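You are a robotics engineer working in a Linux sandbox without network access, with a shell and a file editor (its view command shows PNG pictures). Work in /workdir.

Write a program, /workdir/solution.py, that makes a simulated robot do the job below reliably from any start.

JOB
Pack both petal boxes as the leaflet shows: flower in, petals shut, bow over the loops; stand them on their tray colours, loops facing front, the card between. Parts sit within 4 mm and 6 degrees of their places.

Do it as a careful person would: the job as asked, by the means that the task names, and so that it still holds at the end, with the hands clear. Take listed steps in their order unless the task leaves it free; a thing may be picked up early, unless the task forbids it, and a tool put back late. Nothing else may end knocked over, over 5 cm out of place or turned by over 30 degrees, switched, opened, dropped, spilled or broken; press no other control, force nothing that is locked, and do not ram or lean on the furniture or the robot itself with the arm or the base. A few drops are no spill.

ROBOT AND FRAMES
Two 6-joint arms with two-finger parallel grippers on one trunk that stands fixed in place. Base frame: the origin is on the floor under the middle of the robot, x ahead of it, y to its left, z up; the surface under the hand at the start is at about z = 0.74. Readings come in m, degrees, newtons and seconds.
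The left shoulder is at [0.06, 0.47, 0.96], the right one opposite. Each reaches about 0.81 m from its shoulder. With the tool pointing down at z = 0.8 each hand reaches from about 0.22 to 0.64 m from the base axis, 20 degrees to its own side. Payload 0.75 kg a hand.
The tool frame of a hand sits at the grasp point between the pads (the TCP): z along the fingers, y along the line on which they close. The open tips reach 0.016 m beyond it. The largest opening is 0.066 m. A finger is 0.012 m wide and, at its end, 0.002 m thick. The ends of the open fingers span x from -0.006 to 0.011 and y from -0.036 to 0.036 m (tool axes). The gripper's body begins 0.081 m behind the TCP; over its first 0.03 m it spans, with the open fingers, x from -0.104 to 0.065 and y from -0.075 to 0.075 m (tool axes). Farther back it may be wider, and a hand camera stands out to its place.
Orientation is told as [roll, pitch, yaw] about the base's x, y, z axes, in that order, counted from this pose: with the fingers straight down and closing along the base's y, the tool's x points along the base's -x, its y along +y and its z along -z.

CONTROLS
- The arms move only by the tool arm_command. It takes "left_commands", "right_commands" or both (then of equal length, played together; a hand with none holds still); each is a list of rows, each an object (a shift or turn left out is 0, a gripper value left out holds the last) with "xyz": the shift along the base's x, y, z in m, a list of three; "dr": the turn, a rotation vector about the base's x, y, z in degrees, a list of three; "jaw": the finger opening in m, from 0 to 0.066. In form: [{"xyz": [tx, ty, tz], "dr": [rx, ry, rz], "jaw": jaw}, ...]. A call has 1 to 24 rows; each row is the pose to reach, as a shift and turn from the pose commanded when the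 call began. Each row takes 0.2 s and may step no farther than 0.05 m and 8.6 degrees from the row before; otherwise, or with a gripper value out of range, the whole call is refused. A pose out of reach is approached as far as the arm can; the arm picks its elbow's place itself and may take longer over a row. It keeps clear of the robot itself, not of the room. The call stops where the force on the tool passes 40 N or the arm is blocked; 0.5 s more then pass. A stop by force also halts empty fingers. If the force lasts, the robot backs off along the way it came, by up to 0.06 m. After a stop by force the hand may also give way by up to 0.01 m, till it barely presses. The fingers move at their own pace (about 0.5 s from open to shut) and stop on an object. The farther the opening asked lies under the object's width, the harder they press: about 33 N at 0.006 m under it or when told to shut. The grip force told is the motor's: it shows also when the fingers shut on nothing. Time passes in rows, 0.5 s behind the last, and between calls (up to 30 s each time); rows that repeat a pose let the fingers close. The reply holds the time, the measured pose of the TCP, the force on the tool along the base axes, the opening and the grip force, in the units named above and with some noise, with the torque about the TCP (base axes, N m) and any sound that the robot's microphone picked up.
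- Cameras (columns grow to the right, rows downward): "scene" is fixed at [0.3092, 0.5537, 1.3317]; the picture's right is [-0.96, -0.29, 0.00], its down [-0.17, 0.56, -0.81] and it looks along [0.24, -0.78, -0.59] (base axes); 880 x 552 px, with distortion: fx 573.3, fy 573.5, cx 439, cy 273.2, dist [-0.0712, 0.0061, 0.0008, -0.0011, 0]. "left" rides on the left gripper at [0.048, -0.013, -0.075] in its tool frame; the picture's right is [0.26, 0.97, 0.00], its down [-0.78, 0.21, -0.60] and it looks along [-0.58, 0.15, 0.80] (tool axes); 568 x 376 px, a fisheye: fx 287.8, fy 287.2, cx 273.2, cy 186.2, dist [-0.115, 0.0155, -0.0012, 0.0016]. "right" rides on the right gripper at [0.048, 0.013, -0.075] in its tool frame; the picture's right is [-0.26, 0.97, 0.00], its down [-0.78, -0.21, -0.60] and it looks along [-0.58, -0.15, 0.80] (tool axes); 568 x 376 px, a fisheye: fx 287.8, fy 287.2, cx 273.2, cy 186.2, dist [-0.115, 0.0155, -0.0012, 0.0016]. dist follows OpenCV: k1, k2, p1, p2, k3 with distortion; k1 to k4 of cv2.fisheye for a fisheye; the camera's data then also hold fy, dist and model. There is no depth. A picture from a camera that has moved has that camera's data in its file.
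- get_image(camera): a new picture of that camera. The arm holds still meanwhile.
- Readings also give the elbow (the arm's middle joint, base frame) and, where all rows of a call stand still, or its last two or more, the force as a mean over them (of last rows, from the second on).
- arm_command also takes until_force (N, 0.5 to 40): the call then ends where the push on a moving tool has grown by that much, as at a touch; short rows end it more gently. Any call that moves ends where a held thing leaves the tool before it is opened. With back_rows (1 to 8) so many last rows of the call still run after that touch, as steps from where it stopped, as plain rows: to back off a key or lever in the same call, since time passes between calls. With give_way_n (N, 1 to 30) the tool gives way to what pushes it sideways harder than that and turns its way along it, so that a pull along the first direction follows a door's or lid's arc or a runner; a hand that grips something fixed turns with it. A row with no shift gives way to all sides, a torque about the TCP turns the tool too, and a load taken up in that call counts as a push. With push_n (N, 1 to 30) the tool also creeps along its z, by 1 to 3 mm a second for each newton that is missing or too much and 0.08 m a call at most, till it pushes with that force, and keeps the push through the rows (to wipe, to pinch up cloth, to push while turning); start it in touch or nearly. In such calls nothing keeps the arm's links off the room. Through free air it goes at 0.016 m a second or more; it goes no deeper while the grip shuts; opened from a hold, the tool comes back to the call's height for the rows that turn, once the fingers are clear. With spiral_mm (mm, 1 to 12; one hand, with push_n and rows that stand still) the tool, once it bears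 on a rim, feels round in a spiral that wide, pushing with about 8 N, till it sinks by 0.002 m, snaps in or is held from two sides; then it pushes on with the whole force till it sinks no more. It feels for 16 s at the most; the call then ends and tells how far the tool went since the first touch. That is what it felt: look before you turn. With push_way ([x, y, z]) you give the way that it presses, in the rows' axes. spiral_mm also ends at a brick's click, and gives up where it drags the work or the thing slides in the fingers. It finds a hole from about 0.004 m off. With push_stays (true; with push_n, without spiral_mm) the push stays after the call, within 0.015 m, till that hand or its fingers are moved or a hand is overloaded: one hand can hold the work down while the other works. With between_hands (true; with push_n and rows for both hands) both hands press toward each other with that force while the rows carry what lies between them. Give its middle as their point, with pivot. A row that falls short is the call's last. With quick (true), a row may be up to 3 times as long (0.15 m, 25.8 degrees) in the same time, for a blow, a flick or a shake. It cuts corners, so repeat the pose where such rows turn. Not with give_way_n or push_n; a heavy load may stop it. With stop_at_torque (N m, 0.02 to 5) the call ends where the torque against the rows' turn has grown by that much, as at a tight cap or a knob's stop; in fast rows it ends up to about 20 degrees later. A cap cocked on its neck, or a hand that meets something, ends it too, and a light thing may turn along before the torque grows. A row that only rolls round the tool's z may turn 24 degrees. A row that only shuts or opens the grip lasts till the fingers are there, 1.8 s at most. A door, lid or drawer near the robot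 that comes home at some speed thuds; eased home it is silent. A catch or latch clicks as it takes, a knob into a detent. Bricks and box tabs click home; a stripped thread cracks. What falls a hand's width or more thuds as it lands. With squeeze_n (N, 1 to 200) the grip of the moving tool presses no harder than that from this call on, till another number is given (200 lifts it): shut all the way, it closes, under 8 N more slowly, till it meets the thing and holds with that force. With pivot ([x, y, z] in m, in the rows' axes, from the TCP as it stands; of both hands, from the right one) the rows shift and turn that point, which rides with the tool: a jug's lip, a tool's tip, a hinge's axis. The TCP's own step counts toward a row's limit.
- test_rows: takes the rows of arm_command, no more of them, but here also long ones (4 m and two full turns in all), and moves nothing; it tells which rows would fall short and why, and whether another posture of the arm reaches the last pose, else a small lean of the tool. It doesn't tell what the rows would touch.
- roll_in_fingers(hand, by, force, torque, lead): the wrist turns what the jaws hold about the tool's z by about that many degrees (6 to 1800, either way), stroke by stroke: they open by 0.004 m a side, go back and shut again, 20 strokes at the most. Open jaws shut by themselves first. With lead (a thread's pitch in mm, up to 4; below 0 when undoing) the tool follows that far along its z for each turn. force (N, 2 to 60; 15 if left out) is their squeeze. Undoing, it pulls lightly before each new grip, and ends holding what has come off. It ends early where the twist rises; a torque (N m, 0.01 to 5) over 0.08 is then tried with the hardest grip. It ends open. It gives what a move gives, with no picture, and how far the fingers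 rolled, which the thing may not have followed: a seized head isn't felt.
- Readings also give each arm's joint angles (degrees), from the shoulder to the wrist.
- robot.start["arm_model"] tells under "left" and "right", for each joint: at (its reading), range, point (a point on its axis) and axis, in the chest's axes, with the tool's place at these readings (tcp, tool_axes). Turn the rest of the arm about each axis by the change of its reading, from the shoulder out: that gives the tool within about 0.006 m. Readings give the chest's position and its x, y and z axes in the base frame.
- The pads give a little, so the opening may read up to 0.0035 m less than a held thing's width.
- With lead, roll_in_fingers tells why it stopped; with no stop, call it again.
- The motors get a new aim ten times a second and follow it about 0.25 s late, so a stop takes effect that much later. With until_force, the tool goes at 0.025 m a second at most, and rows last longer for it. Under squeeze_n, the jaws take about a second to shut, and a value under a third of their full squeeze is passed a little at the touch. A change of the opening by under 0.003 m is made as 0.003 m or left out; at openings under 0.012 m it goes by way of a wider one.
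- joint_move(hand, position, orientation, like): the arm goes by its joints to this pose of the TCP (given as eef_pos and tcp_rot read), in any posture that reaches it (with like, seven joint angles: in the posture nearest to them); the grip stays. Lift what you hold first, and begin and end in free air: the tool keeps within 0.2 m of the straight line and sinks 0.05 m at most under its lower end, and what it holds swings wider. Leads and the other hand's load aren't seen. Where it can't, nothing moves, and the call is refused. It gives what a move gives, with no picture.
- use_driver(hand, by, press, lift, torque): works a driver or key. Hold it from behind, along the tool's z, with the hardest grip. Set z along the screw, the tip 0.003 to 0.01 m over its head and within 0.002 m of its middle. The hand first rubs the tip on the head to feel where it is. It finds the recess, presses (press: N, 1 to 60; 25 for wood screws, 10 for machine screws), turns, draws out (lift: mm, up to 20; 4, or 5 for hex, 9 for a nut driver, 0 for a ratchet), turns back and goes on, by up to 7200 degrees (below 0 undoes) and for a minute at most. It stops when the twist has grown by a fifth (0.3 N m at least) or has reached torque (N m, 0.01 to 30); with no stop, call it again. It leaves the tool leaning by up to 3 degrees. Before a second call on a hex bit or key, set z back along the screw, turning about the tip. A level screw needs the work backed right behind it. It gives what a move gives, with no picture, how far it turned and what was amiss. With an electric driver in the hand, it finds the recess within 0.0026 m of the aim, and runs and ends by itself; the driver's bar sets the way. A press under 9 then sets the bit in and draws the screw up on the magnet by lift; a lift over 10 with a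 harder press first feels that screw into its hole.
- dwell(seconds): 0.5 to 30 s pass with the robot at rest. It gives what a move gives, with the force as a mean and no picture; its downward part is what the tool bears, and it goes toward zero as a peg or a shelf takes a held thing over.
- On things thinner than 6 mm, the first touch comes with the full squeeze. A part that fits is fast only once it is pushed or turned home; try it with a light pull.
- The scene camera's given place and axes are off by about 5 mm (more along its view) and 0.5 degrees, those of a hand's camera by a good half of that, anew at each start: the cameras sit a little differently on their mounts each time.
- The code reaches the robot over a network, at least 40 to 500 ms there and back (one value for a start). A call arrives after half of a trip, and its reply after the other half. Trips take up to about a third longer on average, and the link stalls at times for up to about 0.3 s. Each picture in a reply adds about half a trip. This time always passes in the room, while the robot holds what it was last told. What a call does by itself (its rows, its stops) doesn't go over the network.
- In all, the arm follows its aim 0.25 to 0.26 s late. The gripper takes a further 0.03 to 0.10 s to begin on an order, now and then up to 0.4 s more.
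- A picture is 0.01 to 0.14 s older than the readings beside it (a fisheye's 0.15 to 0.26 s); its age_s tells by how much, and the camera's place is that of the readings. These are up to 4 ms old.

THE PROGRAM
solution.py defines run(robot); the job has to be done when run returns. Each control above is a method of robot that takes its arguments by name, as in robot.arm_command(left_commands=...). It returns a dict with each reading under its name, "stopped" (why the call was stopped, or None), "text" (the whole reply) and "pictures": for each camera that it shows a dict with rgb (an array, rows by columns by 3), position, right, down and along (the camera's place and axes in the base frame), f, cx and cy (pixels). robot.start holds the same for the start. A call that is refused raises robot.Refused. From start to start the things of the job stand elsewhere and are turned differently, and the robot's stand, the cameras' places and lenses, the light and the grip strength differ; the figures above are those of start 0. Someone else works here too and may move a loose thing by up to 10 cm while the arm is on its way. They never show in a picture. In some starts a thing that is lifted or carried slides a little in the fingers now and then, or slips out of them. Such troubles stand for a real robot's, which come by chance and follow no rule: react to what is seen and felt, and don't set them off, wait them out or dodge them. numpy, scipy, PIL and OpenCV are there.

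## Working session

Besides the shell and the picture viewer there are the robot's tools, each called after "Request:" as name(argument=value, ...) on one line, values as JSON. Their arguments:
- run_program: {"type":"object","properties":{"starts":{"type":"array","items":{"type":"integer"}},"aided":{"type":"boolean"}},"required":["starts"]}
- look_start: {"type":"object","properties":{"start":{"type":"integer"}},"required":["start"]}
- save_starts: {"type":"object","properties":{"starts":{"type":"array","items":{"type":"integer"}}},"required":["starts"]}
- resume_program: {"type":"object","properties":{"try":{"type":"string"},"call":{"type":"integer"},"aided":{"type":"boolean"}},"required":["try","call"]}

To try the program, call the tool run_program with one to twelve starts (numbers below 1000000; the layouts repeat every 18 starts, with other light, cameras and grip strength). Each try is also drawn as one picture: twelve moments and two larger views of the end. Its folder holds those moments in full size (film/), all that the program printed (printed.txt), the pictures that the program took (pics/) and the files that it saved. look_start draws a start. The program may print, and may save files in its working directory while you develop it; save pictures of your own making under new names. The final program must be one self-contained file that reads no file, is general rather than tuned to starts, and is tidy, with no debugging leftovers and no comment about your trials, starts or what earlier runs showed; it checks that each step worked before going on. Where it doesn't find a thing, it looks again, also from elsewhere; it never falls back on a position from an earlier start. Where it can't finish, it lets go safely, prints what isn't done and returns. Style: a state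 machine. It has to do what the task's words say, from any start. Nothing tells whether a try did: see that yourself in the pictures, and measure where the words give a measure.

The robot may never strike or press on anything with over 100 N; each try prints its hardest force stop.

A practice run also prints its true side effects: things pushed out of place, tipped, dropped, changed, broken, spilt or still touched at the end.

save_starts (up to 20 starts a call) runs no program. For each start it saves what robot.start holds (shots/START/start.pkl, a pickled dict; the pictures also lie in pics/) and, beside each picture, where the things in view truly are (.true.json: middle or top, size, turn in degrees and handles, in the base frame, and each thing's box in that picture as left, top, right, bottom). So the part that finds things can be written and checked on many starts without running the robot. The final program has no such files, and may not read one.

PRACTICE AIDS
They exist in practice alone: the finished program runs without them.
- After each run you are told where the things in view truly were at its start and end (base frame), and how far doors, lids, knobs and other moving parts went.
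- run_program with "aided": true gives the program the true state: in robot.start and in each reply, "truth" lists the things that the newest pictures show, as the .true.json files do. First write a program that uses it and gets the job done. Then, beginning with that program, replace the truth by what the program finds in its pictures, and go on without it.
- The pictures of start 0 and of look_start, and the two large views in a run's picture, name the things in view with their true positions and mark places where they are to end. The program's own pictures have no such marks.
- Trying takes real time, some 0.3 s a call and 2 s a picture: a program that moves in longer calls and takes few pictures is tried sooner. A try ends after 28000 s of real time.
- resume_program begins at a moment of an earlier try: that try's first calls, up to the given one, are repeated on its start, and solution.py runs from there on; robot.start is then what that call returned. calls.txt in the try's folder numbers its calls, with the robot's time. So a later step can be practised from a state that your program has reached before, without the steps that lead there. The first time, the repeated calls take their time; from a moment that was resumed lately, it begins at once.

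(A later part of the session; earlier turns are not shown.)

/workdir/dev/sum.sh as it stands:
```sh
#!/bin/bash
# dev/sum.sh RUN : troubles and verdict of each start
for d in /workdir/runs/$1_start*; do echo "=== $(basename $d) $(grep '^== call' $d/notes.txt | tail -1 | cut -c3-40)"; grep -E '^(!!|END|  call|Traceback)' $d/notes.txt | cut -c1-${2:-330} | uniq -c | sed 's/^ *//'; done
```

Request:
run_program(starts=[117,118,119,120,121,123], aided=true)

```text
start 117: the program ran to its end; ended at 1031 s after 602 calls; force stops 0; side effects: none; picture: runs/050_start117/film.png
truly, at the start (base frame, m): wooden favour tray middle [0.51, -0.004, 0.749], turned -80.0 degrees; green favour box middle [0.374, -0.015, 0.74], turned 61.0 degrees; yellow wax rose middle [0.258, 0.172, 0.755], turned -19.0 degrees; ribbon bow middle [0.438, 0.282, 0.746], turned 169.0 degrees; pink favour box middle [0.398, -0.227, 0.74], turned 99.0 degrees; purple wax peony middle [0.394, -0.398, 0.75], turned -135.0 degrees; ribbon bow middle [0.259, -0.261, 0.746], turned 107.0 degrees; greeting card middle [0.519, -0.218, 0.773], turned -95.0 degrees; green box back loop petal middle [0.401, 0.035, 0.757], turned to 72.1 degrees (shut 0.0, open 70.0); green box left petal middle [0.33, 0.009, 0.752], turned to 72.2 degrees (shut 0.0, open 70.0); pink box back loop petal middle [0.389, -0.171, 0.757], turned to 72.1 degrees (shut 0.0, open 70.0); pink box left petal middle [0.348, -0.235, 0.752], turned to 72.2 degrees (shut 0.0, open 70.0); pink box front loop petal middle [0.407, -0.283, 0.757], turned to 72.1 degrees (shut 0.0, open 70.0); pink box right petal middle [0.448, -0.219, 0.752], turned to 72.2 degrees (shut 0.0, open 70.0); green box front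 loop petal middle [0.346, -0.065, 0.757], turned to 72.1 degrees (shut 0.0, open 70.0); green box right petal middle [0.418, -0.039, 0.752], turned to 72.2 degrees (shut 0.0, open 70.0)
truly, at the end (base frame, m): wooden favour tray middle [0.325, -0.004, 0.749], turned -90.0 degrees; green favour box middle [0.325, 0.086, 0.746], turned -176.0 degrees; yellow wax rose middle [0.325, 0.084, 0.762], turned -131.0 degrees; ribbon bow middle [0.326, 0.087, 0.81], turned 4.0 degrees; pink favour box middle [0.325, -0.094, 0.746], turned 176.0 degrees; ribbon bow middle [0.324, -0.094, 0.81], turned 176.0 degrees; greeting card middle [0.325, -0.003, 0.771], turned -89.0 degrees; green wax tablet middle [0.359, 0.575, 0.785], turned -90.0 degrees; pink wax tablet middle [0.439, 0.575, 0.785], turned -90.0 degrees; yellow wax tablet middle [0.359, 0.655, 0.785], turned -90.0 degrees; tablet holder middle [0.399, 0.615, 0.75], turned -90.0 degrees; green box right petal middle [0.323, 0.113, 0.772], turned to 4.8 degrees (shut 0.0, open 70.0); pink box left petal middle [0.323, -0.12, 0.772], turned to 4.5 degrees (shut 0.0, open 70.0); green box back loop petal middle [0.303, 0.085, 0.779], turned to -0.0 degrees (shut 0.0, open 70.0); card holder middle [0.519, -0.218, 0.75], turned -95.0 degrees; green box front loop petal middle [0.346, 0.088, 0.779], turned to -0.0 degrees (shut 0.0, open 70.0)
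truly, parts that move: green box back loop petal turns from 0 (shut) to 70 (open) degrees: 72.1 at the start, -0 to 72.1 on the way, -0 at the end; green box left petal turns from 0 (shut) to 70 (open) degrees: 72.2 at the start, -0 to 84 on the way, 5 at the end; pink box back loop petal turns from 0 (shut) to 70 (open) degrees: 72.1 at the start, -0 to 72.1 on the way, -0 at the end; pink box left petal turns from 0 (shut) to 70 (open) degrees: 72.2 at the start, -0 to 84 on the way, 4.5 at the end; pink box front loop petal turns from 0 (shut) to 70 (open) degrees: 72.1 at the start, -0 to 72.1 on the way, -0 at the end; pink box right petal turns from 0 (shut) to 70 (open) degrees: 72.2 at the start, -0 to 84 on the way, 5.3 at the end; green box front loop petal turns from 0 (shut) to 70 (open) degrees: 72.1 at the start, -0 to 72.1 on the way, -0 at the end; green box right petal turns from 0 (shut) to 70 (open) degrees: 72.2 at the start, -0 to 73.3 on the way, 4.8 at the end
TIGHTEN: the petals do not stay shut
TIGHTEN: the petals do not stay shut

start 118: the program ran to its end; ended at 675 s after 345 calls; force stops 0; side effects: none; picture: runs/050_start118/film.png
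truly, at the start (base frame, m): wooden favour tray middle [0.572, -0.06, 0.749], turned -103.0 degrees; green favour box middle [0.41, 0.061, 0.74], turned -173.0 degrees; yellow wax rose middle [0.477, 0.335, 0.755], turned -32.0 degrees; ribbon bow middle [0.602, 0.183, 0.746], turned -80.0 degrees; pink favour box middle [0.413, -0.065, 0.74], turned -145.0 degrees; purple wax peony middle [0.31, -0.331, 0.75], turned 143.0 degrees; ribbon bow middle [0.44, -0.406, 0.746], turned 143.0 degrees; greeting card middle [0.652, -0.321, 0.773], turned -62.0 degrees; pink box back loop petal middle [0.366, -0.098, 0.757], turned to 72.1 degrees (shut 0.0, open 70.0); pink box left petal middle [0.442, -0.107, 0.752], turned to 72.2 degrees (shut 0.0, open 70.0); green box back loop petal middle [0.354, 0.054, 0.757], turned to 72.1 degrees (shut 0.0, open 70.0); pink box right petal middle [0.384, -0.024, 0.752], turned to 72.2 degrees (shut 0.0, open 70.0); pink box front loop petal middle [0.46, -0.033, 0.757], turned to 72.1 degrees (shut 0.0, open 70.0); green box left petal middle [0.416, 0.011, 0.752], turned to 72.2 degrees (shut 0.0, open 70.0); green box right petal middle [0.404, 0.111, 0.752], turned to 72.2 degrees (shut 0.0, open 70.0); green box front loop petal middle [0.466, 0.068, 0.757], turned to 72.1 degrees (shut 0.0, open 70.0)
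truly, at the end (base frame, m): wooden favour tray middle [0.333, -0.004, 0.749], turned -89.0 degrees; green favour box middle [0.332, 0.086, 0.746], turned -1.0 degrees; yellow wax rose middle [0.332, 0.084, 0.762], turned -93.0 degrees; ribbon bow middle [0.331, 0.086, 0.81], turned 179.0 degrees; pink favour box middle [0.333, -0.095, 0.746], turned 1.0 degrees; purple wax peony middle [0.334, -0.094, 0.757], turned -160.0 degrees; ribbon bow middle [0.335, -0.094, 0.81], turned 1.0 degrees; greeting card middle [0.652, -0.321, 0.773], turned -62.0 degrees; pink box back loop petal middle [0.355, -0.095, 0.779], turned to -0.0 degrees (shut 0.0, open 70.0); pink box front loop petal middle [0.312, -0.095, 0.779], turned to -0.0 degrees (shut 0.0, open 70.0); pink box left petal middle [0.333, -0.061, 0.771], turned to 21.7 degrees (shut 0.0, open 70.0); pink box right petal middle [0.334, -0.123, 0.772], turned to 8.0 degrees (shut 0.0, open 70.0); green box right petal middle [0.332, 0.057, 0.772], turned to 11.1 degrees (shut 0.0, open 70.0); green box back loop petal middle [0.354, 0.086, 0.779], turned to -0.0 degrees (shut 0.0, open 70.0); green box front loop petal middle [0.311, 0.087, 0.779], turned to -0.0 degrees (shut 0.0, open 70.0); green box left petal middle [0.333, 0.115, 0.772], turned to 10.2 degrees (shut 0.0, open 70.0)
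truly, parts that move: pink box back loop petal turns from 0 (shut) to 70 (open) degrees: 72.1 at the start, -0 to 72.1 on the way, -0 at the end; pink box left petal turns from 0 (shut) to 70 (open) degrees: 72.2 at the start, -0 to 84 on the way, 21.7 at the end; green box back loop petal turns from 0 (shut) to 70 (open) degrees: 72.1 at the start, -0 to 72.1 on the way, -0 at the end; pink box right petal turns from 0 (shut) to 70 (open) degrees: 72.2 at the start, -0 to 72.9 on the way, 8 at the end; pink box front loop petal turns from 0 (shut) to 70 (open) degrees: 72.1 at the start, -0 to 72.1 on the way, -0 at the end; green box left petal turns from 0 (shut) to 70 (open) degrees: 72.2 at the start, -0 to 73.7 on the way, 10.2 at the end; green box right petal turns from 0 (shut) to 70 (open) degrees: 72.2 at the start, -0 to 84 on the way, 11.1 at the end; green box front loop petal turns from 0 (shut) to 70 (open) degrees: 72.1 at the start, -0 to 72.1 on the way, -0 at the end
BOW: a move was stopped: stopped in row 8 (left hand): the held thing left the tool; the commanded pose is now the measured one
RECOVER: the first bow has slipped out of the fingers
STAND: the pink box does not show on the tray
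STAND: the pink box does not show on the tray
RESHUT: the pink box does not show on the tray

start 119: the program ran to its end; ended at 817 s after 507 calls; force stops 0; side effects: none; picture: runs/050_start119/film.png
truly, at the start (base frame, m): wooden favour tray middle [0.504, 0.009, 0.749], turned 76.0 degrees; green favour box middle [0.311, 0.022, 0.74], turned -178.0 degrees; yellow wax rose middle [0.442, 0.359, 0.755], turned 98.0 degrees; ribbon bow middle [0.307, 0.285, 0.746], turned 158.0 degrees; pink favour box middle [0.377, -0.188, 0.74], turned -109.0 degrees; purple wax peony middle [0.497, -0.184, 0.75], turned 145.0 degrees; ribbon bow middle [0.385, -0.343, 0.746], turned -123.0 degrees; greeting card middle [0.518, -0.306, 0.773], turned -90.0 degrees; pink box back loop petal middle [0.358, -0.242, 0.757], turned to 72.1 degrees (shut 0.0, open 70.0); pink box right petal middle [0.329, -0.172, 0.752], turned to 72.2 degrees (shut 0.0, open 70.0); pink box front loop petal middle [0.395, -0.135, 0.757], turned to 72.1 degrees (shut 0.0, open 70.0); pink box left petal middle [0.424, -0.205, 0.752], turned to 72.2 degrees (shut 0.0, open 70.0); green box right petal middle [0.309, 0.072, 0.752], turned to 72.2 degrees (shut 0.0, open 70.0); green box front loop petal middle [0.368, 0.024, 0.757], turned to 72.1 degrees (shut 0.0, open 70.0); green box left petal middle [0.313, -0.028, 0.752], turned to 72.2 degrees (shut 0.0, open 70.0); card holder middle [0.518, -0.306, 0.75], turned -90.0 degrees
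truly, at the end (base frame, m): wooden favour tray middle [0.339, -0.002, 0.749], turned 90.0 degrees; green favour box middle [0.338, -0.092, 0.746], turned -4.0 degrees; yellow wax rose middle [0.336, -0.091, 0.762], turned 150.0 degrees; ribbon bow middle [0.339, 0.087, 0.81], turned 3.0 degrees; pink favour box middle [0.34, 0.088, 0.746], turned 4.0 degrees; purple wax peony middle [0.34, 0.085, 0.757], turned 64.0 degrees; ribbon bow middle [0.339, -0.093, 0.81], turned -4.0 degrees; greeting card middle [0.339, -0.002, 0.771], turned -89.0 degrees; green wax tablet middle [0.359, 0.575, 0.785], turned -90.0 degrees; brass finial middle [0.239, 0.58, 0.755], turned -90.0 degrees; pink wax tablet middle [0.439, 0.575, 0.785], turned -90.0 degrees; yellow wax tablet middle [0.359, 0.655, 0.785], turned -90.0 degrees; tablet holder middle [0.399, 0.615, 0.75], turned -90.0 degrees; blue wax tablet middle [0.439, 0.655, 0.785], turned -90.0 degrees; card holder middle [0.517, -0.307, 0.75], turned -91.0 degrees; green box right petal middle [0.336, -0.119, 0.772], turned to 4.8 degrees (shut 0.0, open 70.0)
truly, parts that move: pink box back loop petal turns from 0 (shut) to 70 (open) degrees: 72.1 at the start, -0 to 74.8 on the way, -0 at the end; pink box right petal turns from 0 (shut) to 70 (open) degrees: 72.2 at the start, -0 to 84 on the way, 4.9 at the end; pink box front loop petal turns from 0 (shut) to 70 (open) degrees: 72.1 at the start, -0 to 72.1 on the way, -0 at the end; pink box left petal turns from 0 (shut) to 70 (open) degrees: 72.2 at the start, -0 to 84 on the way, 4.8 at the end; green box right petal turns from 0 (shut) to 70 (open) degrees: 72.2 at the start, -0 to 73.6 on the way, 4.8 at the end; green box front loop petal turns from 0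 (shut) to 70 (open) degrees: 72.1 at the start, -0 to 72.1 on the way, -0 at the end; green box left petal turns from 0 (shut) to 70 (open) degrees: 72.2 at the start, -0 to 84 on the way, 5 at the end; green box back loop petal turns from 0 (shut) to 70 (open) degrees: 72.1 at the start, -0 to 72.1 on the way, -0 at the end
TIGHTEN: the petals do not stay shut

start 120: the program ran to its end; ended at 741 s after 512 calls; force stops 0; side effects: none; picture: runs/050_start120/film.png
truly, at the start (base frame, m): wooden favour tray middle [0.491, -0.019, 0.749], turned -90.0 degrees; green favour box middle [0.314, 0.003, 0.74], turned -26.0 degrees; yellow wax rose middle [0.324, 0.128, 0.755], turned 6.0 degrees; ribbon bow middle [0.378, 0.411, 0.746], turned 145.0 degrees; pink favour box middle [0.369, -0.118, 0.74], turned -12.0 degrees; purple wax peony middle [0.613, -0.215, 0.75], turned 84.0 degrees; ribbon bow middle [0.326, -0.338, 0.746], turned -126.0 degrees; greeting card middle [0.461, -0.27, 0.773], turned -85.0 degrees; green box left petal middle [0.337, 0.048, 0.752], turned to 72.2 degrees (shut 0.0, open 70.0); green box front loop petal middle [0.263, 0.028, 0.757], turned to 72.1 degrees (shut 0.0, open 70.0); green box back loop petal middle [0.365, -0.022, 0.757], turned to 72.1 degrees (shut 0.0, open 70.0); green box right petal middle [0.292, -0.042, 0.752], turned to 72.2 degrees (shut 0.0, open 70.0); pink box left petal middle [0.379, -0.069, 0.752], turned to 72.2 degrees (shut 0.0, open 70.0); pink box right petal middle [0.359, -0.168, 0.752], turned to 72.2 degrees (shut 0.0, open 70.0); pink box front loop petal middle [0.314, -0.107, 0.757], turned to 72.1 degrees (shut 0.0, open 70.0); card holder middle [0.461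, -0.27, 0.75], turned -85.0 degrees
truly, at the end (base frame, m): wooden favour tray middle [0.323, -0.005, 0.749], turned -90.0 degrees; green favour box middle [0.323, 0.085, 0.746], turned -176.0 degrees; yellow wax rose middle [0.325, 0.082, 0.762], turned -44.0 degrees; ribbon bow middle [0.321, 0.085, 0.81], turned 4.0 degrees; pink favour box middle [0.323, -0.095, 0.746], turned 176.0 degrees; purple wax peony middle [0.324, -0.098, 0.757], turned 138.0 degrees; ribbon bow middle [0.322, -0.095, 0.81], turned -4.0 degrees; greeting card middle [0.461, -0.27, 0.773], turned -85.0 degrees; pink box front loop petal middle [0.344, -0.096, 0.779], turned to -0.0 degrees (shut 0.0, open 70.0); pink box back loop petal middle [0.302, -0.093, 0.779], turned to -0.0 degrees (shut 0.0, open 70.0); pink box left petal middle [0.321, -0.121, 0.772], turned to 4.0 degrees (shut 0.0, open 70.0); pink box right petal middle [0.325, -0.068, 0.772], turned to 6.2 degrees (shut 0.0, open 70.0); green box left petal middle [0.324, 0.059, 0.772], turned to 5.7 degrees (shut 0.0, open 70.0); green box front loop petal middle [0.344, 0.087, 0.779], turned to -0.0 degrees (shut 0.0, open 70.0); green box back loop petal middle [0.301, 0.084, 0.779], turned to -0.0 degrees (shut 0.0, open 70.0); green box right petal middle [0.321, 0.112, 0.772], turned to 4.5 degrees (shut 0.0, open 70.0)
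truly, parts that move: green box left petal turns from 0 (shut) to 70 (open) degrees: 72.2 at the start, -0 to 84 on the way, 5.7 at the end; green box front loop petal turns from 0 (shut) to 70 (open) degrees: 72.1 at the start, -0 to 72.1 on the way, -0 at the end; green box back loop petal turns from 0 (shut) to 70 (open) degrees: 72.1 at the start, -0 to 72.1 on the way, -0 at the end; green box right petal turns from 0 (shut) to 70 (open) degrees: 72.2 at the start, -0 to 73 on the way, 4.5 at the end; pink box left petal turns from 0 (shut) to 70 (open) degrees: 72.2 at the start, -0 to 77 on the way, 4 at the end; pink box right petal turns from 0 (shut) to 70 (open) degrees: 72.2 at the start, -0 to 84 on the way, 6.2 at the end; pink box front loop petal turns from 0 (shut) to 70 (open) degrees: 72.1 at the start, -0 to 73.7 on the way, -0 at the end; pink box back loop petal turns from 0 (shut) to 70 (open) degrees: 72.1 at the start, -0 to 74.7 on the way, -0 at the end
FLOWER: a move was stopped: stopped in row 4 (right hand): the held thing left the tool; the commanded pose is now the measured one
BOW: the first bow is not where it was
RESHUT: the pink box does not show on the tray
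RESHUT: the petals do not stay shut
RESHUT: the pink box does not show on the tray

start 121: the program ran to its end; ended at 575 s after 383 calls; force stops 0; side effects: none; picture: runs/050_start121/film.png
truly, at the start (base frame, m): wooden favour tray middle [0.473, -0.048, 0.749], turned -81.0 degrees; green favour box middle [0.283, 0.049, 0.74], turned -90.0 degrees; yellow wax rose middle [0.554, 0.172, 0.755], turned 83.0 degrees; ribbon bow middle [0.311, 0.233, 0.746], turned 119.0 degrees; pink favour box middle [0.345, -0.138, 0.74], turned -7.0 degrees; purple wax peony middle [0.262, -0.308, 0.75], turned -2.0 degrees; ribbon bow middle [0.268, -0.214, 0.746], turned -7.0 degrees; greeting card middle [0.434, -0.258, 0.773], turned -92.0 degrees; pink box right petal middle [0.339, -0.188, 0.752], turned to 72.0 degrees (shut 0.0, open 70.0); card holder middle [0.434, -0.258, 0.75], turned -92.0 degrees; pink box back loop petal middle [0.401, -0.145, 0.757], turned to 72.0 degrees (shut 0.0, open 70.0); pink box front loop petal middle [0.289, -0.132, 0.757], turned to 72.0 degrees (shut 0.0, open 70.0); pink box left petal middle [0.351, -0.088, 0.752], turned to 72.0 degrees (shut 0.0, open 70.0); green box front loop petal middle [0.283, 0.106, 0.757], turned to 72.1 degrees (shut 0.0, open 70.0); green box back loop petal middle [0.283, -0.008, 0.757], turned to 72.1 degrees (shut 0.0, open 70.0); green box left petal middle [0.333, 0.049, 0.752], turned to 72.2 degrees (shut 0.0, open 70.0)
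truly, at the end (base frame, m): wooden favour tray middle [0.333, -0.005, 0.749], turned -89.0 degrees; green favour box middle [0.331, 0.085, 0.746], turned -175.0 degrees; yellow wax rose middle [0.332, 0.085, 0.762], turned 30.0 degrees; ribbon bow middle [0.332, 0.085, 0.81], turned 5.0 degrees; pink favour box middle [0.334, -0.095, 0.746], turned 177.0 degrees; purple wax peony middle [0.331, -0.092, 0.757], turned 115.0 degrees; ribbon bow middle [0.335, -0.095, 0.81], turned 177.0 degrees; greeting card middle [0.333, -0.004, 0.771], turned -88.0 degrees; green wax tablet middle [0.359, 0.575, 0.785], turned -90.0 degrees; pink wax tablet middle [0.439, 0.575, 0.785], turned -90.0 degrees; yellow wax tablet middle [0.359, 0.655, 0.785], turned -90.0 degrees; tablet holder middle [0.399, 0.615, 0.75], turned -90.0 degrees; blue wax tablet middle [0.439, 0.655, 0.785], turned -90.0 degrees; card holder middle [0.433, -0.258, 0.75], turned -92.0 degrees; green box right petal middle [0.329, 0.111, 0.772], turned to 4.9 degrees (shut 0.0, open 70.0); pink box left petal middle [0.333, -0.121, 0.772], turned to 4.5 degrees (shut 0.0, open 70.0)
truly, parts that move: pink box right petal turns from 0 (shut) to 70 (open) degrees: 72 at the start, -0 to 84 on the way, 5.3 at the end; pink box back loop petal turns from 0 (shut) to 70 (open) degrees: 72 at the start, -0 to 72.2 on the way, -0 at the end; pink box front loop petal turns from 0 (shut) to 70 (open) degrees: 72 at the start, -0 to 72.2 on the way, -0 at the end; pink box left petal turns from 0 (shut) to 70 (open) degrees: 72 at the start, -0 to 81.1 on the way, 4.5 at the end; green box front loop petal turns from 0 (shut) to 70 (open) degrees: 72.1 at the start, -0 to 73.9 on the way, -0 at the end; green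 box back loop petal turns from 0 (shut) to 70 (open) degrees: 72.1 at the start, -0 to 72.1 on the way, -0 at the end; green box left petal turns from 0 (shut) to 70 (open) degrees: 72.2 at the start, -0 to 84 on the way, 4.9 at the end; green box right petal turns from 0 (shut) to 70 (open) degrees: 72.2 at the start, -0 to 72.3 on the way, 4.9 at the end

start 123: the program ran to its end; ended at 948 s after 528 calls; force stops 0; side effects: none; picture: runs/050_start123/film.png
truly, at the start (base frame, m): wooden favour tray middle [0.594, -0.03, 0.749], turned -90.0 degrees; green favour box middle [0.326, -0.006, 0.74], turned -100.0 degrees; yellow wax rose middle [0.476, -0.049, 0.755], turned 175.0 degrees; ribbon bow middle [0.463, 0.188, 0.746], turned -11.0 degrees; pink favour box middle [0.463, -0.158, 0.74], turned -157.0 degrees; purple wax peony middle [0.443, -0.294, 0.75], turned -14.0 degrees; ribbon bow middle [0.352, -0.14, 0.746], turned -84.0 degrees; greeting card middle [0.584, -0.303, 0.773], turned -111.0 degrees; green box front loop petal middle [0.335, 0.05, 0.757], turned to 72.1 degrees (shut 0.0, open 70.0); pink box back loop petal middle [0.411, -0.18, 0.757], turned to 72.1 degrees (shut 0.0, open 70.0); green box right petal middle [0.276, 0.002, 0.752], turned to 72.2 degrees (shut 0.0, open 70.0); green box left petal middle [0.376, -0.015, 0.752], turned to 72.2 degrees (shut 0.0, open 70.0); green box back loop petal middle [0.316, -0.062, 0.757], turned to 72.1 degrees (shut 0.0, open 70.0); pink box left petal middle [0.482, -0.205, 0.752], turned to 72.2 degrees (shut 0.0, open 70.0); pink box right petal middle [0.444, -0.112, 0.752], turned to 72.2 degrees (shut 0.0, open 70.0); pink box front loop petal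 middle [0.515, -0.136, 0.757], turned to 72.1 degrees (shut 0.0, open 70.0)
truly, at the end (base frame, m): wooden favour tray middle [0.328, 0.001, 0.749], turned -90.0 degrees; green favour box middle [0.328, 0.091, 0.746], turned 4.0 degrees; yellow wax rose middle [0.328, 0.09, 0.762], turned 122.0 degrees; ribbon bow middle [0.329, 0.091, 0.81], turned -176.0 degrees; pink favour box middle [0.329, -0.089, 0.746], turned -4.0 degrees; purple wax peony middle [0.327, -0.087, 0.757], turned 39.0 degrees; ribbon bow middle [0.328, -0.089, 0.81], turned -4.0 degrees; greeting card middle [0.328, 0.002, 0.771], turned -89.0 degrees; brass finial middle [0.339, 0.58, 0.755], turned -90.0 degrees; green box left petal middle [0.326, 0.117, 0.772], turned to 4.5 degrees (shut 0.0, open 70.0); pink box right petal middle [0.327, -0.115, 0.772], turned to 4.6 degrees (shut 0.0, open 70.0); green box front loop petal middle [0.307, 0.09, 0.779], turned to -0.0 degrees (shut 0.0, open 70.0); green box back loop petal middle [0.349, 0.093, 0.779], turned to -0.0 degrees (shut 0.0, open 70.0); pink box front loop petal middle [0.307, -0.088, 0.779], turned to -0.0 degrees (shut 0.0, open 70.0); card holder middle [0.585, -0.303, 0.75], turned -112.0 degrees; pink box back loop petal middle [0.35, -0.09, 0.779], turned to -0.0 degrees (shut 0.0, open 70.0)
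truly, parts that move: green box front loop petal turns from 0 (shut) to 70 (open) degrees: 72.1 at the start, -0 to 72.1 on the way, -0 at the end; pink box back loop petal turns from 0 (shut) to 70 (open) degrees: 72.1 at the start, -0 to 72.1 on the way, -0 at the end; green box right petal turns from 0 (shut) to 70 (open) degrees: 72.2 at the start, -0 to 84 on the way, 5.2 at the end; green box left petal turns from 0 (shut) to 70 (open) degrees: 72.2 at the start, -0 to 84 on the way, 4.5 at the end; green box back loop petal turns from 0 (shut) to 70 (open) degrees: 72.1 at the start, -0 to 72.1 on the way, -0 at the end; pink box left petal turns from 0 (shut) to 70 (open) degrees: 72.2 at the start, -0 to 84 on the way, 5.2 at the end; pink box right petal turns from 0 (shut) to 70 (open) degrees: 72.2 at the start, -0 to 74.3 on the way, 4.6 at the end; pink box front loop petal turns from 0 (shut) to 70 (open) degrees: 72.1 at the start, -0 to 72.1 on the way, -0 at the end
TIGHTEN: the petals do not stay shut
```

```bash
cd /workdir && dev/sum.sh 050 400; for s in 117 119 123; do echo "--- $s"; grep -E '^  G|^== ' runs/050_start$s/notes.txt | awk '/BOW pink/{f=1} f' | sed -E 's/ yaw.*card/ card/; s/real [0-9]+//' | cut -c1-110; done
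```

```text
=== 050_start117  call 601 t 1030 real 1416 FINISH  -> 
2 !! TIGHTEN: the petals do not stay shut
1 END tray [0.325, -0.004] -90 | g [0, 0] z6 yaw 4 tilt 0 [-0.0, 5.0, -0.0, 4.8] fl [2, 0] z16 t0 bow [-1, 1] z64 y0 t4 | p [0, 0] z6 yaw -4 tilt 0 [-0.0, 4.5, -0.0, 5.3] fl [-3, 1] z11 t0 bow [0, -1] z64 y0 t4 | card [-1, 0] z31 y1 t0
=== 050_start118  call 344 t 673 real 840 RESHUT  -> RE
1   call 206 stopped stopped in row 8 (left hand): the held thing left the tool; the commanded pose is now the measured one {'stopped in row 8 (left hand)': 'the held thing left the tool; the commanded pose is now the measured one'}
1 !! BOW: a move was stopped: stopped in row 8 (left hand): the held thing left the tool; the commanded pose is now the measured one
1 !! RECOVER: the first bow has slipped out of the fingers
2 !! STAND: the pink box does not show on the tray
1 !! RESHUT: the pink box does not show on the tray
1 END tray [0.333, -0.004] -89 | g [0, 1] z6 yaw -2 tilt 0 [-0.0, 10.2, -0.0, 11.1] fl [2, 0] z16 t0 bow [0, -1] z64 y0 t4 | p [1, -2] z6 yaw 0 tilt 0 [-0.0, 21.7, -0.0, 8.0] fl [-1, 1] z11 t0 bow [-1, 2] z64 y0 t4 | card [323, 313] z33 y27 t0
=== 050_start119  call 506 t 816 real 1047 FINISH  -> E
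1 !! TIGHTEN: the petals do not stay shut
1 END tray [0.339, -0.002] 90 | g [0, 1] z6 yaw -4 tilt 0 [-0.0, 5.0, -0.0, 4.8] fl [1, 2] z16 t0 bow [-1, -1] z64 y0 t4 | p [0, -1] z6 yaw 4 tilt 0 [-0.0, 4.8, -0.0, 4.9] fl [-3, 0] z11 t0 bow [-1, 1] z64 y-1 t2 | card [0, 0] z31 y1 t0
=== 050_start120  call 511 t 741 real 984 RESHUT  -> RE
1   call 161 stopped stopped in row 4 (right hand): the held thing left the tool; the commanded pose is now the measured one {'stopped in row 4 (right hand)': 'the held thing left the tool; the commanded pose is now the measured one'}
1 !! FLOWER: a move was stopped: stopped in row 4 (right hand): the held thing left the tool; the commanded pose is now the measured one
1 !! BOW: the first bow is not where it was
1 !! RESHUT: the pink box does not show on the tray
1 !! RESHUT: the petals do not stay shut
1 !! RESHUT: the pink box does not show on the tray
1 END tray [0.323, -0.005] -90 | g [0, 0] z6 yaw 4 tilt 0 [-0.0, 5.7, -0.0, 4.5] fl [3, 2] z16 t0 bow [0, -2] z64 y0 t4 | p [0, 0] z6 yaw -4 tilt 0 [-0.0, 4.0, -0.0, 6.2] fl [3, 1] z11 t0 bow [0, -1] z64 y0 t4 | card [265, 138] z33 y5 t0
=== 050_start121  call 382 t 575 real 779 FINISH  -> EN
1 END tray [0.333, -0.005] -89 | g [0, 0] z6 yaw 4 tilt 0 [-0.0, 4.9, -0.0, 4.9] fl [0, 1] z16 t0 bow [0, 1] z64 y0 t3 | p [0, -1] z6 yaw -4 tilt 0 [-0.0, 4.5, -0.0, 5.3] fl [-3, -3] z11 t0 bow [0, 1] z64 y0 t3 | card [-1, 0] z31 y1 t0
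=== 050_start123  call 527 t 947 real 1180 FINISH  -> E
1 !! TIGHTEN: the petals do not stay shut
1 END tray [0.328, 0.001] -90 | g [0, 0] z6 yaw 4 tilt 0 [-0.0, 4.5, -0.0, 5.2] fl [1, 0] z16 t0 bow [0, 1] z64 y0 t4 | p [0, 1] z6 yaw -4 tilt 0 [-0.0, 5.2, -0.0, 4.6] fl [-2, -2] z11 t0 bow [0, -1] z64 y0 t3 | card [-1, 0] z31 y1 t0
--- 117
== call 259 t 495  BOW pink -> STAND
== call 279 t 534  STAND green -> STAND
== call 298 t 571  STAND pink -> RESHUT
  G c315 t598 g [6.5 4.4] true [-0.0, 6.4, -0.0, 3.9] card 0 fl [1. 0.]
  G c317 t600 p [4.7 5.3] true [-0.0, 4.8, -0.0, 4.9] card 0 fl [1. 1.]
== call 318 t 602  RESHUT  -> CARD
== call 354 t 656  CARD  -> UPRIGHT
== call 358 t 666  UPRIGHT  -> TIGHTEN
  G c370 t688 g [8.9 6.4] true [-0.0, 8.2, -0.0, 6.1] card 0 fl [0. 0.]
  G c372 t690 p [6.4 7. ] true [-0.0, 6.5, -0.0, 6.6] card 0 fl [1. 2.]
  G c380 t701 g [5.4 4.8] true [-0.0, 5.4, -0.0, 4.4] card 0 fl [0. 0.]
  G c382 t703 p [5.6 5.1] true [-0.0, 5.8, -0.0, 4.7] card 0 fl [1. 2.]
  G c390 t716 g [5.6 4.9] true [-0.0, 5.5, -0.0, 4.4] card 0 fl [1. 0.]
  G c392 t718 p [3.2 6.8] true [-0.0, 3.5, -0.0, 6.4] card 0 fl [1. 2.]
  G c400 t730 g [6.1 4.4] true [-0.0, 5.9, -0.0, 3.9] card 0 fl [0. 0.]
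  G c402 t732 p [4.1 6. ] true [-0.0, 4.2, -0.0, 5.6] card 0 fl [1. 2.]
  G c410 t744 g [5.9 4.7] true [-0.0, 5.9, -0.0, 4.0] card 0 fl [1. 0.]
  G c412 t746 p [5.8 4.3] true [-0.0, 6.1, -0.0, 3.8] card 0 fl [1. 2.]
  G c420 t757 g [6.6 4. ] true [-0.0, 6.3, -0.0, 3.5] card 0 fl [1. 0.]
  G c422 t759 p [4.2 5.9] true [-0.0, 4.4, -0.0, 5.5] card 0 fl [1. 2.]
  G c430 t771 g [5.5 4.9] true [-0.0, 5.5, -0.0, 4.4] card 0 fl [1. 0.]
  G c432 t773 p [4.6 5.4] true [-0.0, 4.8, -0.0, 5.0] card 0 fl [1. 2.]
== call 433 t 776  TIGHTEN  -> RECOVER
== call 437 t 786  RECOVER  -> SURVEY
== call 438 t 786  SURVEY  -> CLEAR
== call 438 t 786  CLEAR  -> FETCH_TRAY
== call 438 t 786  FETCH_TRAY  -> TIGHTEN
  G c450 t808 g [5.6 4.8] true [-0.0, 5.5, -0.0, 4.4] card 0 fl [1. 0.]
  G c452 t810 p [4.7 5.6] true [-0.0, 4.8, -0.0, 5.1] card 0 fl [1. 2.]
  G c460 t821 g [5.8 4.6] true [-0.0, 5.7, -0.0, 4.1] card 0 fl [ 1. -1.]
  G c462 t823 p [5.5 6. ] true [-0.0, 5.7, -0.0, 5.6] card 0 fl [1. 3.]
  G c470 t834 g [6.4 4.2] true [-0.0, 6.3, -0.0, 3.4] card 0 fl [ 1. -1.]
  G c472 t836 p [6.6 3.6] true [-0.0, 6.7, -0.0, 3.1] card 0 fl [2. 2.]
  G c480 t848 g [6.5 4. ] true [-0.0, 6.3, -0.0, 3.5] card 0 fl [ 1. -1.]
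  G c482 t850 p [5.4 5.4] true [-0.0, 5.5, -0.0, 4.9] card 0 fl [1. 3.]
  G c490 t862 g [5.5 4.9] true [-0.0, 5.6, -0.0, 4.2] card 0 fl [ 1. -1.]
  G c492 t864 p [4.3 5.7] true [-0.0, 4.5, -0.0, 5.3] card 0 fl [1. 3.]
  G c500 t876 g [5.5 4.9] true [-0.0, 5.4, -0.0, 4.4] card 0 fl [ 1. -2.]
  G c502 t878 p [4.  6.2] true [-0.0, 4.1, -0.0, 5.8] card 0 fl [1. 3.]
  G c510 t889 g [6.  4.5] true [-0.0, 6.0, -0.0, 3.8] card 0 fl [ 1. -2.]
  G c512 t891 p [7.3 3.4] true [-0.0, 7.4, -0.0, 2.7] card 0 fl [1. 4.]
== call 513 t 894  TIGHTEN  -> RECOVER
== call 517 t 905  RECOVER  -> SURVEY
== call 518 t 905  SURVEY  -> CLEAR
== call 518 t 905  CLEAR  -> FETCH_TRAY
== call 518 t 905  FETCH_TRAY  -> TIGHTEN
  G c530 t927 g [6.3 4.3] true [-0.0, 6.1, -0.0, 3.9] card 0 fl [ 1. -2.]
  G c532 t929 p [7.9 3.4] true [-0.0, 7.8, -0.0, 2.7] card 0 fl [1. 4.]
  G c540 t940 g [6.4 4.2] true [-0.0, 6.3, -0.0, 3.6] card 0 fl [ 1. -2.]
  G c542 t942 p [7.5 3. ] true [-0.0, 7.5, -0.0, 2.5] card 0 fl [2. 4.]
  G c550 t953 g [5.8 4.7] true [-0.0, 5.7, -0.0, 4.1] card 0 fl [ 0. -2.]
  G c552 t955 p [6.5 3.8] true [-0.0, 6.6, -0.0, 3.2] card 0 fl [1. 3.]
  G c560 t967 g [6.2 4.3] true [-0.0, 6.1, -0.0, 3.8] card 0 fl [ 1. -2.]
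  G c562 t969 p [4.5 5.7] true [-0.0, 4.6, -0.0, 5.3] card 0 fl [1. 4.]
  G c570 t980 g [5.3 5.1] true [-0.0, 5.3, -0.0, 4.5] card 0 fl [ 1. -3.]
  G c572 t982 p [5.8 4.6] true [-0.0, 5.9, -0.0, 4.0] card 0 fl [2. 3.]
  G c580 t994 g [5.1 5.3] true [-0.0, 5.0, -0.0, 4.8] card 0 fl [ 0. -3.]
  G c582 t996 p [3.4 6.6] true [-0.0, 3.7, -0.0, 6.2] card 0 fl [1. 2.]
  G c590 t1007 g [5.  5.5] true [-0.0, 5.0, -0.0, 4.8] card 0 fl [ 0. -2.]
  G c592 t1009 p [5.1 5. ] true [-0.0, 5.3, -0.0, 4.5] card 0 fl [1. 3.]
== call 593 t 1012  TIGHTEN  -> CHECK
== call 597 t 1022  CHECK  -> FINISH
== call 601 t 1030  FINISH  -> END
--- 119
== call 283 t 500  BOW pink -> STAND
== call 302 t 533  STAND green -> STAND
== call 321 t 567  STAND pink -> RESHUT
  G c336 t587 g [5.6 5. ] true [-0.0, 5.5, -0.0, 5.1] card 0 fl [-1.  1.]
  G c338 t589 p [5.  5.6] true [-0.0, 5.0, -0.0, 5.4] card 0 fl [ 0. -2.]
== call 339 t 591  RESHUT  -> CARD
== call 377 t 641  CARD  -> UPRIGHT
== call 381 t 652  UPRIGHT  -> TIGHTEN
  G c394 t673 g [6.8 6.4] true [-0.0, 6.6, -0.0, 6.4] card 0 fl [-1.  0.]
  G c396 t674 p [6.2 6.8] true [-0.0, 6.1, -0.0, 6.6] card 0 fl [ 0. -2.]
  G c404 t684 g [5. 5.] true [-0.0, 4.7, -0.0, 5.3] card 0 fl [-2.  1.]
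  G c406 t685 p [5.5 5.2] true [-0.0, 5.4, -0.0, 5.0] card 0 fl [ 0. -2.]
  G c414 t695 g [5.9 5.4] true [-0.0, 5.5, -0.0, 5.6] card 0 fl [-2.  1.]
  G c416 t696 p [4.8 5.2] true [-0.0, 4.8, -0.0, 4.9] card 0 fl [ 0. -2.]
  G c424 t706 g [4.2 6.3] true [-0.0, 3.9, -0.0, 6.2] card 0 fl [-2.  1.]
  G c426 t708 p [5.1 5.1] true [-0.0, 5.1, -0.0, 4.9] card 0 fl [ 1. -2.]
  G c434 t717 g [5.4 6.4] true [-0.0, 5.1, -0.0, 6.6] card 0 fl [-2.  1.]
  G c436 t718 p [4.9 5.1] true [-0.0, 5.0, -0.0, 4.7] card 0 fl [ 0. -2.]
  G c444 t728 g [4.3 6. ] true [-0.0, 4.0, -0.0, 6.1] card 0 fl [-2.  1.]
  G c446 t729 p [5.9 5.9] true [-0.0, 5.8, -0.0, 5.7] card 0 fl [ 0. -3.]
  G c454 t739 g [4.6 5.3] true [-0.0, 4.2, -0.0, 5.6] card 0 fl [-1.  1.]
  G c456 t740 p [6.  6.4] true [-0.0, 5.9, -0.0, 6.1] card 0 fl [ 0. -3.]
== call 457 t 743  TIGHTEN  -> RECOVER
== call 461 t 753  RECOVER  -> SURVEY
== call 462 t 753  SURVEY  -> CLEAR
== call 462 t 753  CLEAR  -> FETCH_TRAY
== call 462 t 753  FETCH_TRAY  -> TIGHTEN
  G c475 t773 g [4.5 5.5] true [-0.0, 4.2, -0.0, 5.6] card 0 fl [-1.  1.]
  G c477 t774 p [6.  6.3] true [-0.0, 5.9, -0.0, 6.1] card 0 fl [ 0. -3.]
  G c485 t784 g [5.2 5.1] true [-0.0, 4.9, -0.0, 5.4] card 0 fl [-2.  2.]
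  G c487 t786 p [6.9 4.6] true [-0.0, 6.6, -0.0, 4.4] card 0 fl [ 0. -3.]
  G c495 t795 g [5.2 4.7] true [-0.0, 4.8, -0.0, 5.0] card 0 fl [-2.  1.]
  G c497 t797 p [4.9 5.3] true [-0.0, 4.9, -0.0, 4.8] card 0 fl [ 0. -3.]
== call 498 t 799  TIGHTEN  -> CHECK
== call 502 t 809  CHECK  -> FINISH
== call 506 t 816  FINISH  -> END
--- 123
== call 272 t 537  BOW pink -> STAND
== call 292 t 576  STAND green -> STAND
== call 309 t 612  STAND pink -> RESHUT
  G c327 t640 g [8.6 3.1] true [-0.0, 8.4, -0.0, 2.4] card 0 fl [ 0. -1.]
  G c329 t642 p [3. 8.] true [-0.0, 2.5, -0.0, 7.5] card 0 fl [-2.  1.]
  G c337 t654 g [5.9 5.1] true [-0.0, 6.1, -0.0, 4.5] card 0 fl [0. 0.]
  G c339 t656 p [5.1 5.8] true [-0.0, 4.7, -0.0, 5.8] card 0 fl [-1.  1.]
== call 340 t 659  RESHUT  -> CARD
== call 404 t 747  CARD  -> UPRIGHT
== call 408 t 757  UPRIGHT  -> TIGHTEN
  G c418 t777 g [8.1 6.8] true [-0.0, 7.9, -0.0, 6.7] card 0 fl [ 0. -1.]
  G c420 t779 p [7.  7.9] true [-0.0, 6.8, -0.0, 7.7] card 0 fl [-2.  1.]
  G c428 t791 g [5.4 4.9] true [-0.0, 5.4, -0.0, 4.4] card 0 fl [ 0. -1.]
  G c430 t793 p [3.7 6.9] true [-0.0, 3.3, -0.0, 6.6] card 0 fl [-2.  1.]
  G c438 t805 g [6.4 4.1] true [-0.0, 6.7, -0.0, 3.2] card 0 fl [0. 0.]
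  G c440 t807 p [4.7 5.6] true [-0.0, 4.3, -0.0, 5.6] card 0 fl [-1.  1.]
  G c448 t820 g [5.9 4.8] true [-0.0, 5.7, -0.0, 4.1] card 0 fl [ 0. -1.]
  G c450 t822 p [5.3 4.8] true [-0.0, 5.1, -0.0, 4.8] card 0 fl [-2.  1.]
  G c458 t833 g [5.8 4.5] true [-0.0, 6.1, -0.0, 3.8] card 0 fl [ 0. -1.]
  G c460 t835 p [6.2 5.7] true [-0.0, 5.9, -0.0, 5.8] card 0 fl [-2.  1.]
  G c468 t848 g [5.8 4.7] true [-0.0, 5.9, -0.0, 4.0] card 0 fl [ 1. -1.]
  G c470 t850 p [4.8 5.3] true [-0.0, 4.6, -0.0, 5.2] card 0 fl [-2.  2.]
  G c478 t862 g [5.9 4.6] true [-0.0, 6.1, -0.0, 3.7] card 0 fl [ 0. -1.]
  G c480 t864 p [4.9 5.4] true [-0.0, 4.5, -0.0, 5.3] card 0 fl [-2.  2.]
== call 481 t 867  TIGHTEN  -> RECOVER
== call 485 t 877  RECOVER  -> SURVEY
== call 486 t 877  SURVEY  -> CLEAR
== call 486 t 877  CLEAR  -> FETCH_TRAY
== call 486 t 877  FETCH_TRAY  -> TIGHTEN
  G c496 t896 g [6.2 4.1] true [-0.0, 6.1, -0.0, 3.7] card 0 fl [ 0. -1.]
  G c498 t898 p [4.8 5.7] true [-0.0, 4.5, -0.0, 5.3] card 0 fl [-2.  2.]
  G c506 t910 g [5.7 5.5] true [-0.0, 5.8, -0.0, 5.2] card 0 fl [ 0. -1.]
  G c508 t912 p [3.9 6.7] true [-0.0, 3.4, -0.0, 6.5] card 0 fl [-2.  2.]
  G c516 t924 g [4.9 5.2] true [-0.0, 5.2, -0.0, 4.5] card 0 fl [ 0. -1.]
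  G c518 t926 p [4.9 5.3] true [-0.0, 4.6, -0.0, 5.2] card 0 fl [-2.  2.]
== call 519 t 929  TIGHTEN  -> CHECK
== call 523 t 938  CHECK  -> FINISH
== call 527 t 947  FINISH  -> END
```

```bash
cd /workdir; ls tmp/*.png | head -50
```

```text
tmp/leaf.png
tmp/s.png
tmp/s1.png
tmp/scenes0.png
tmp/scenes1.png
tmp/scenes2.png
```

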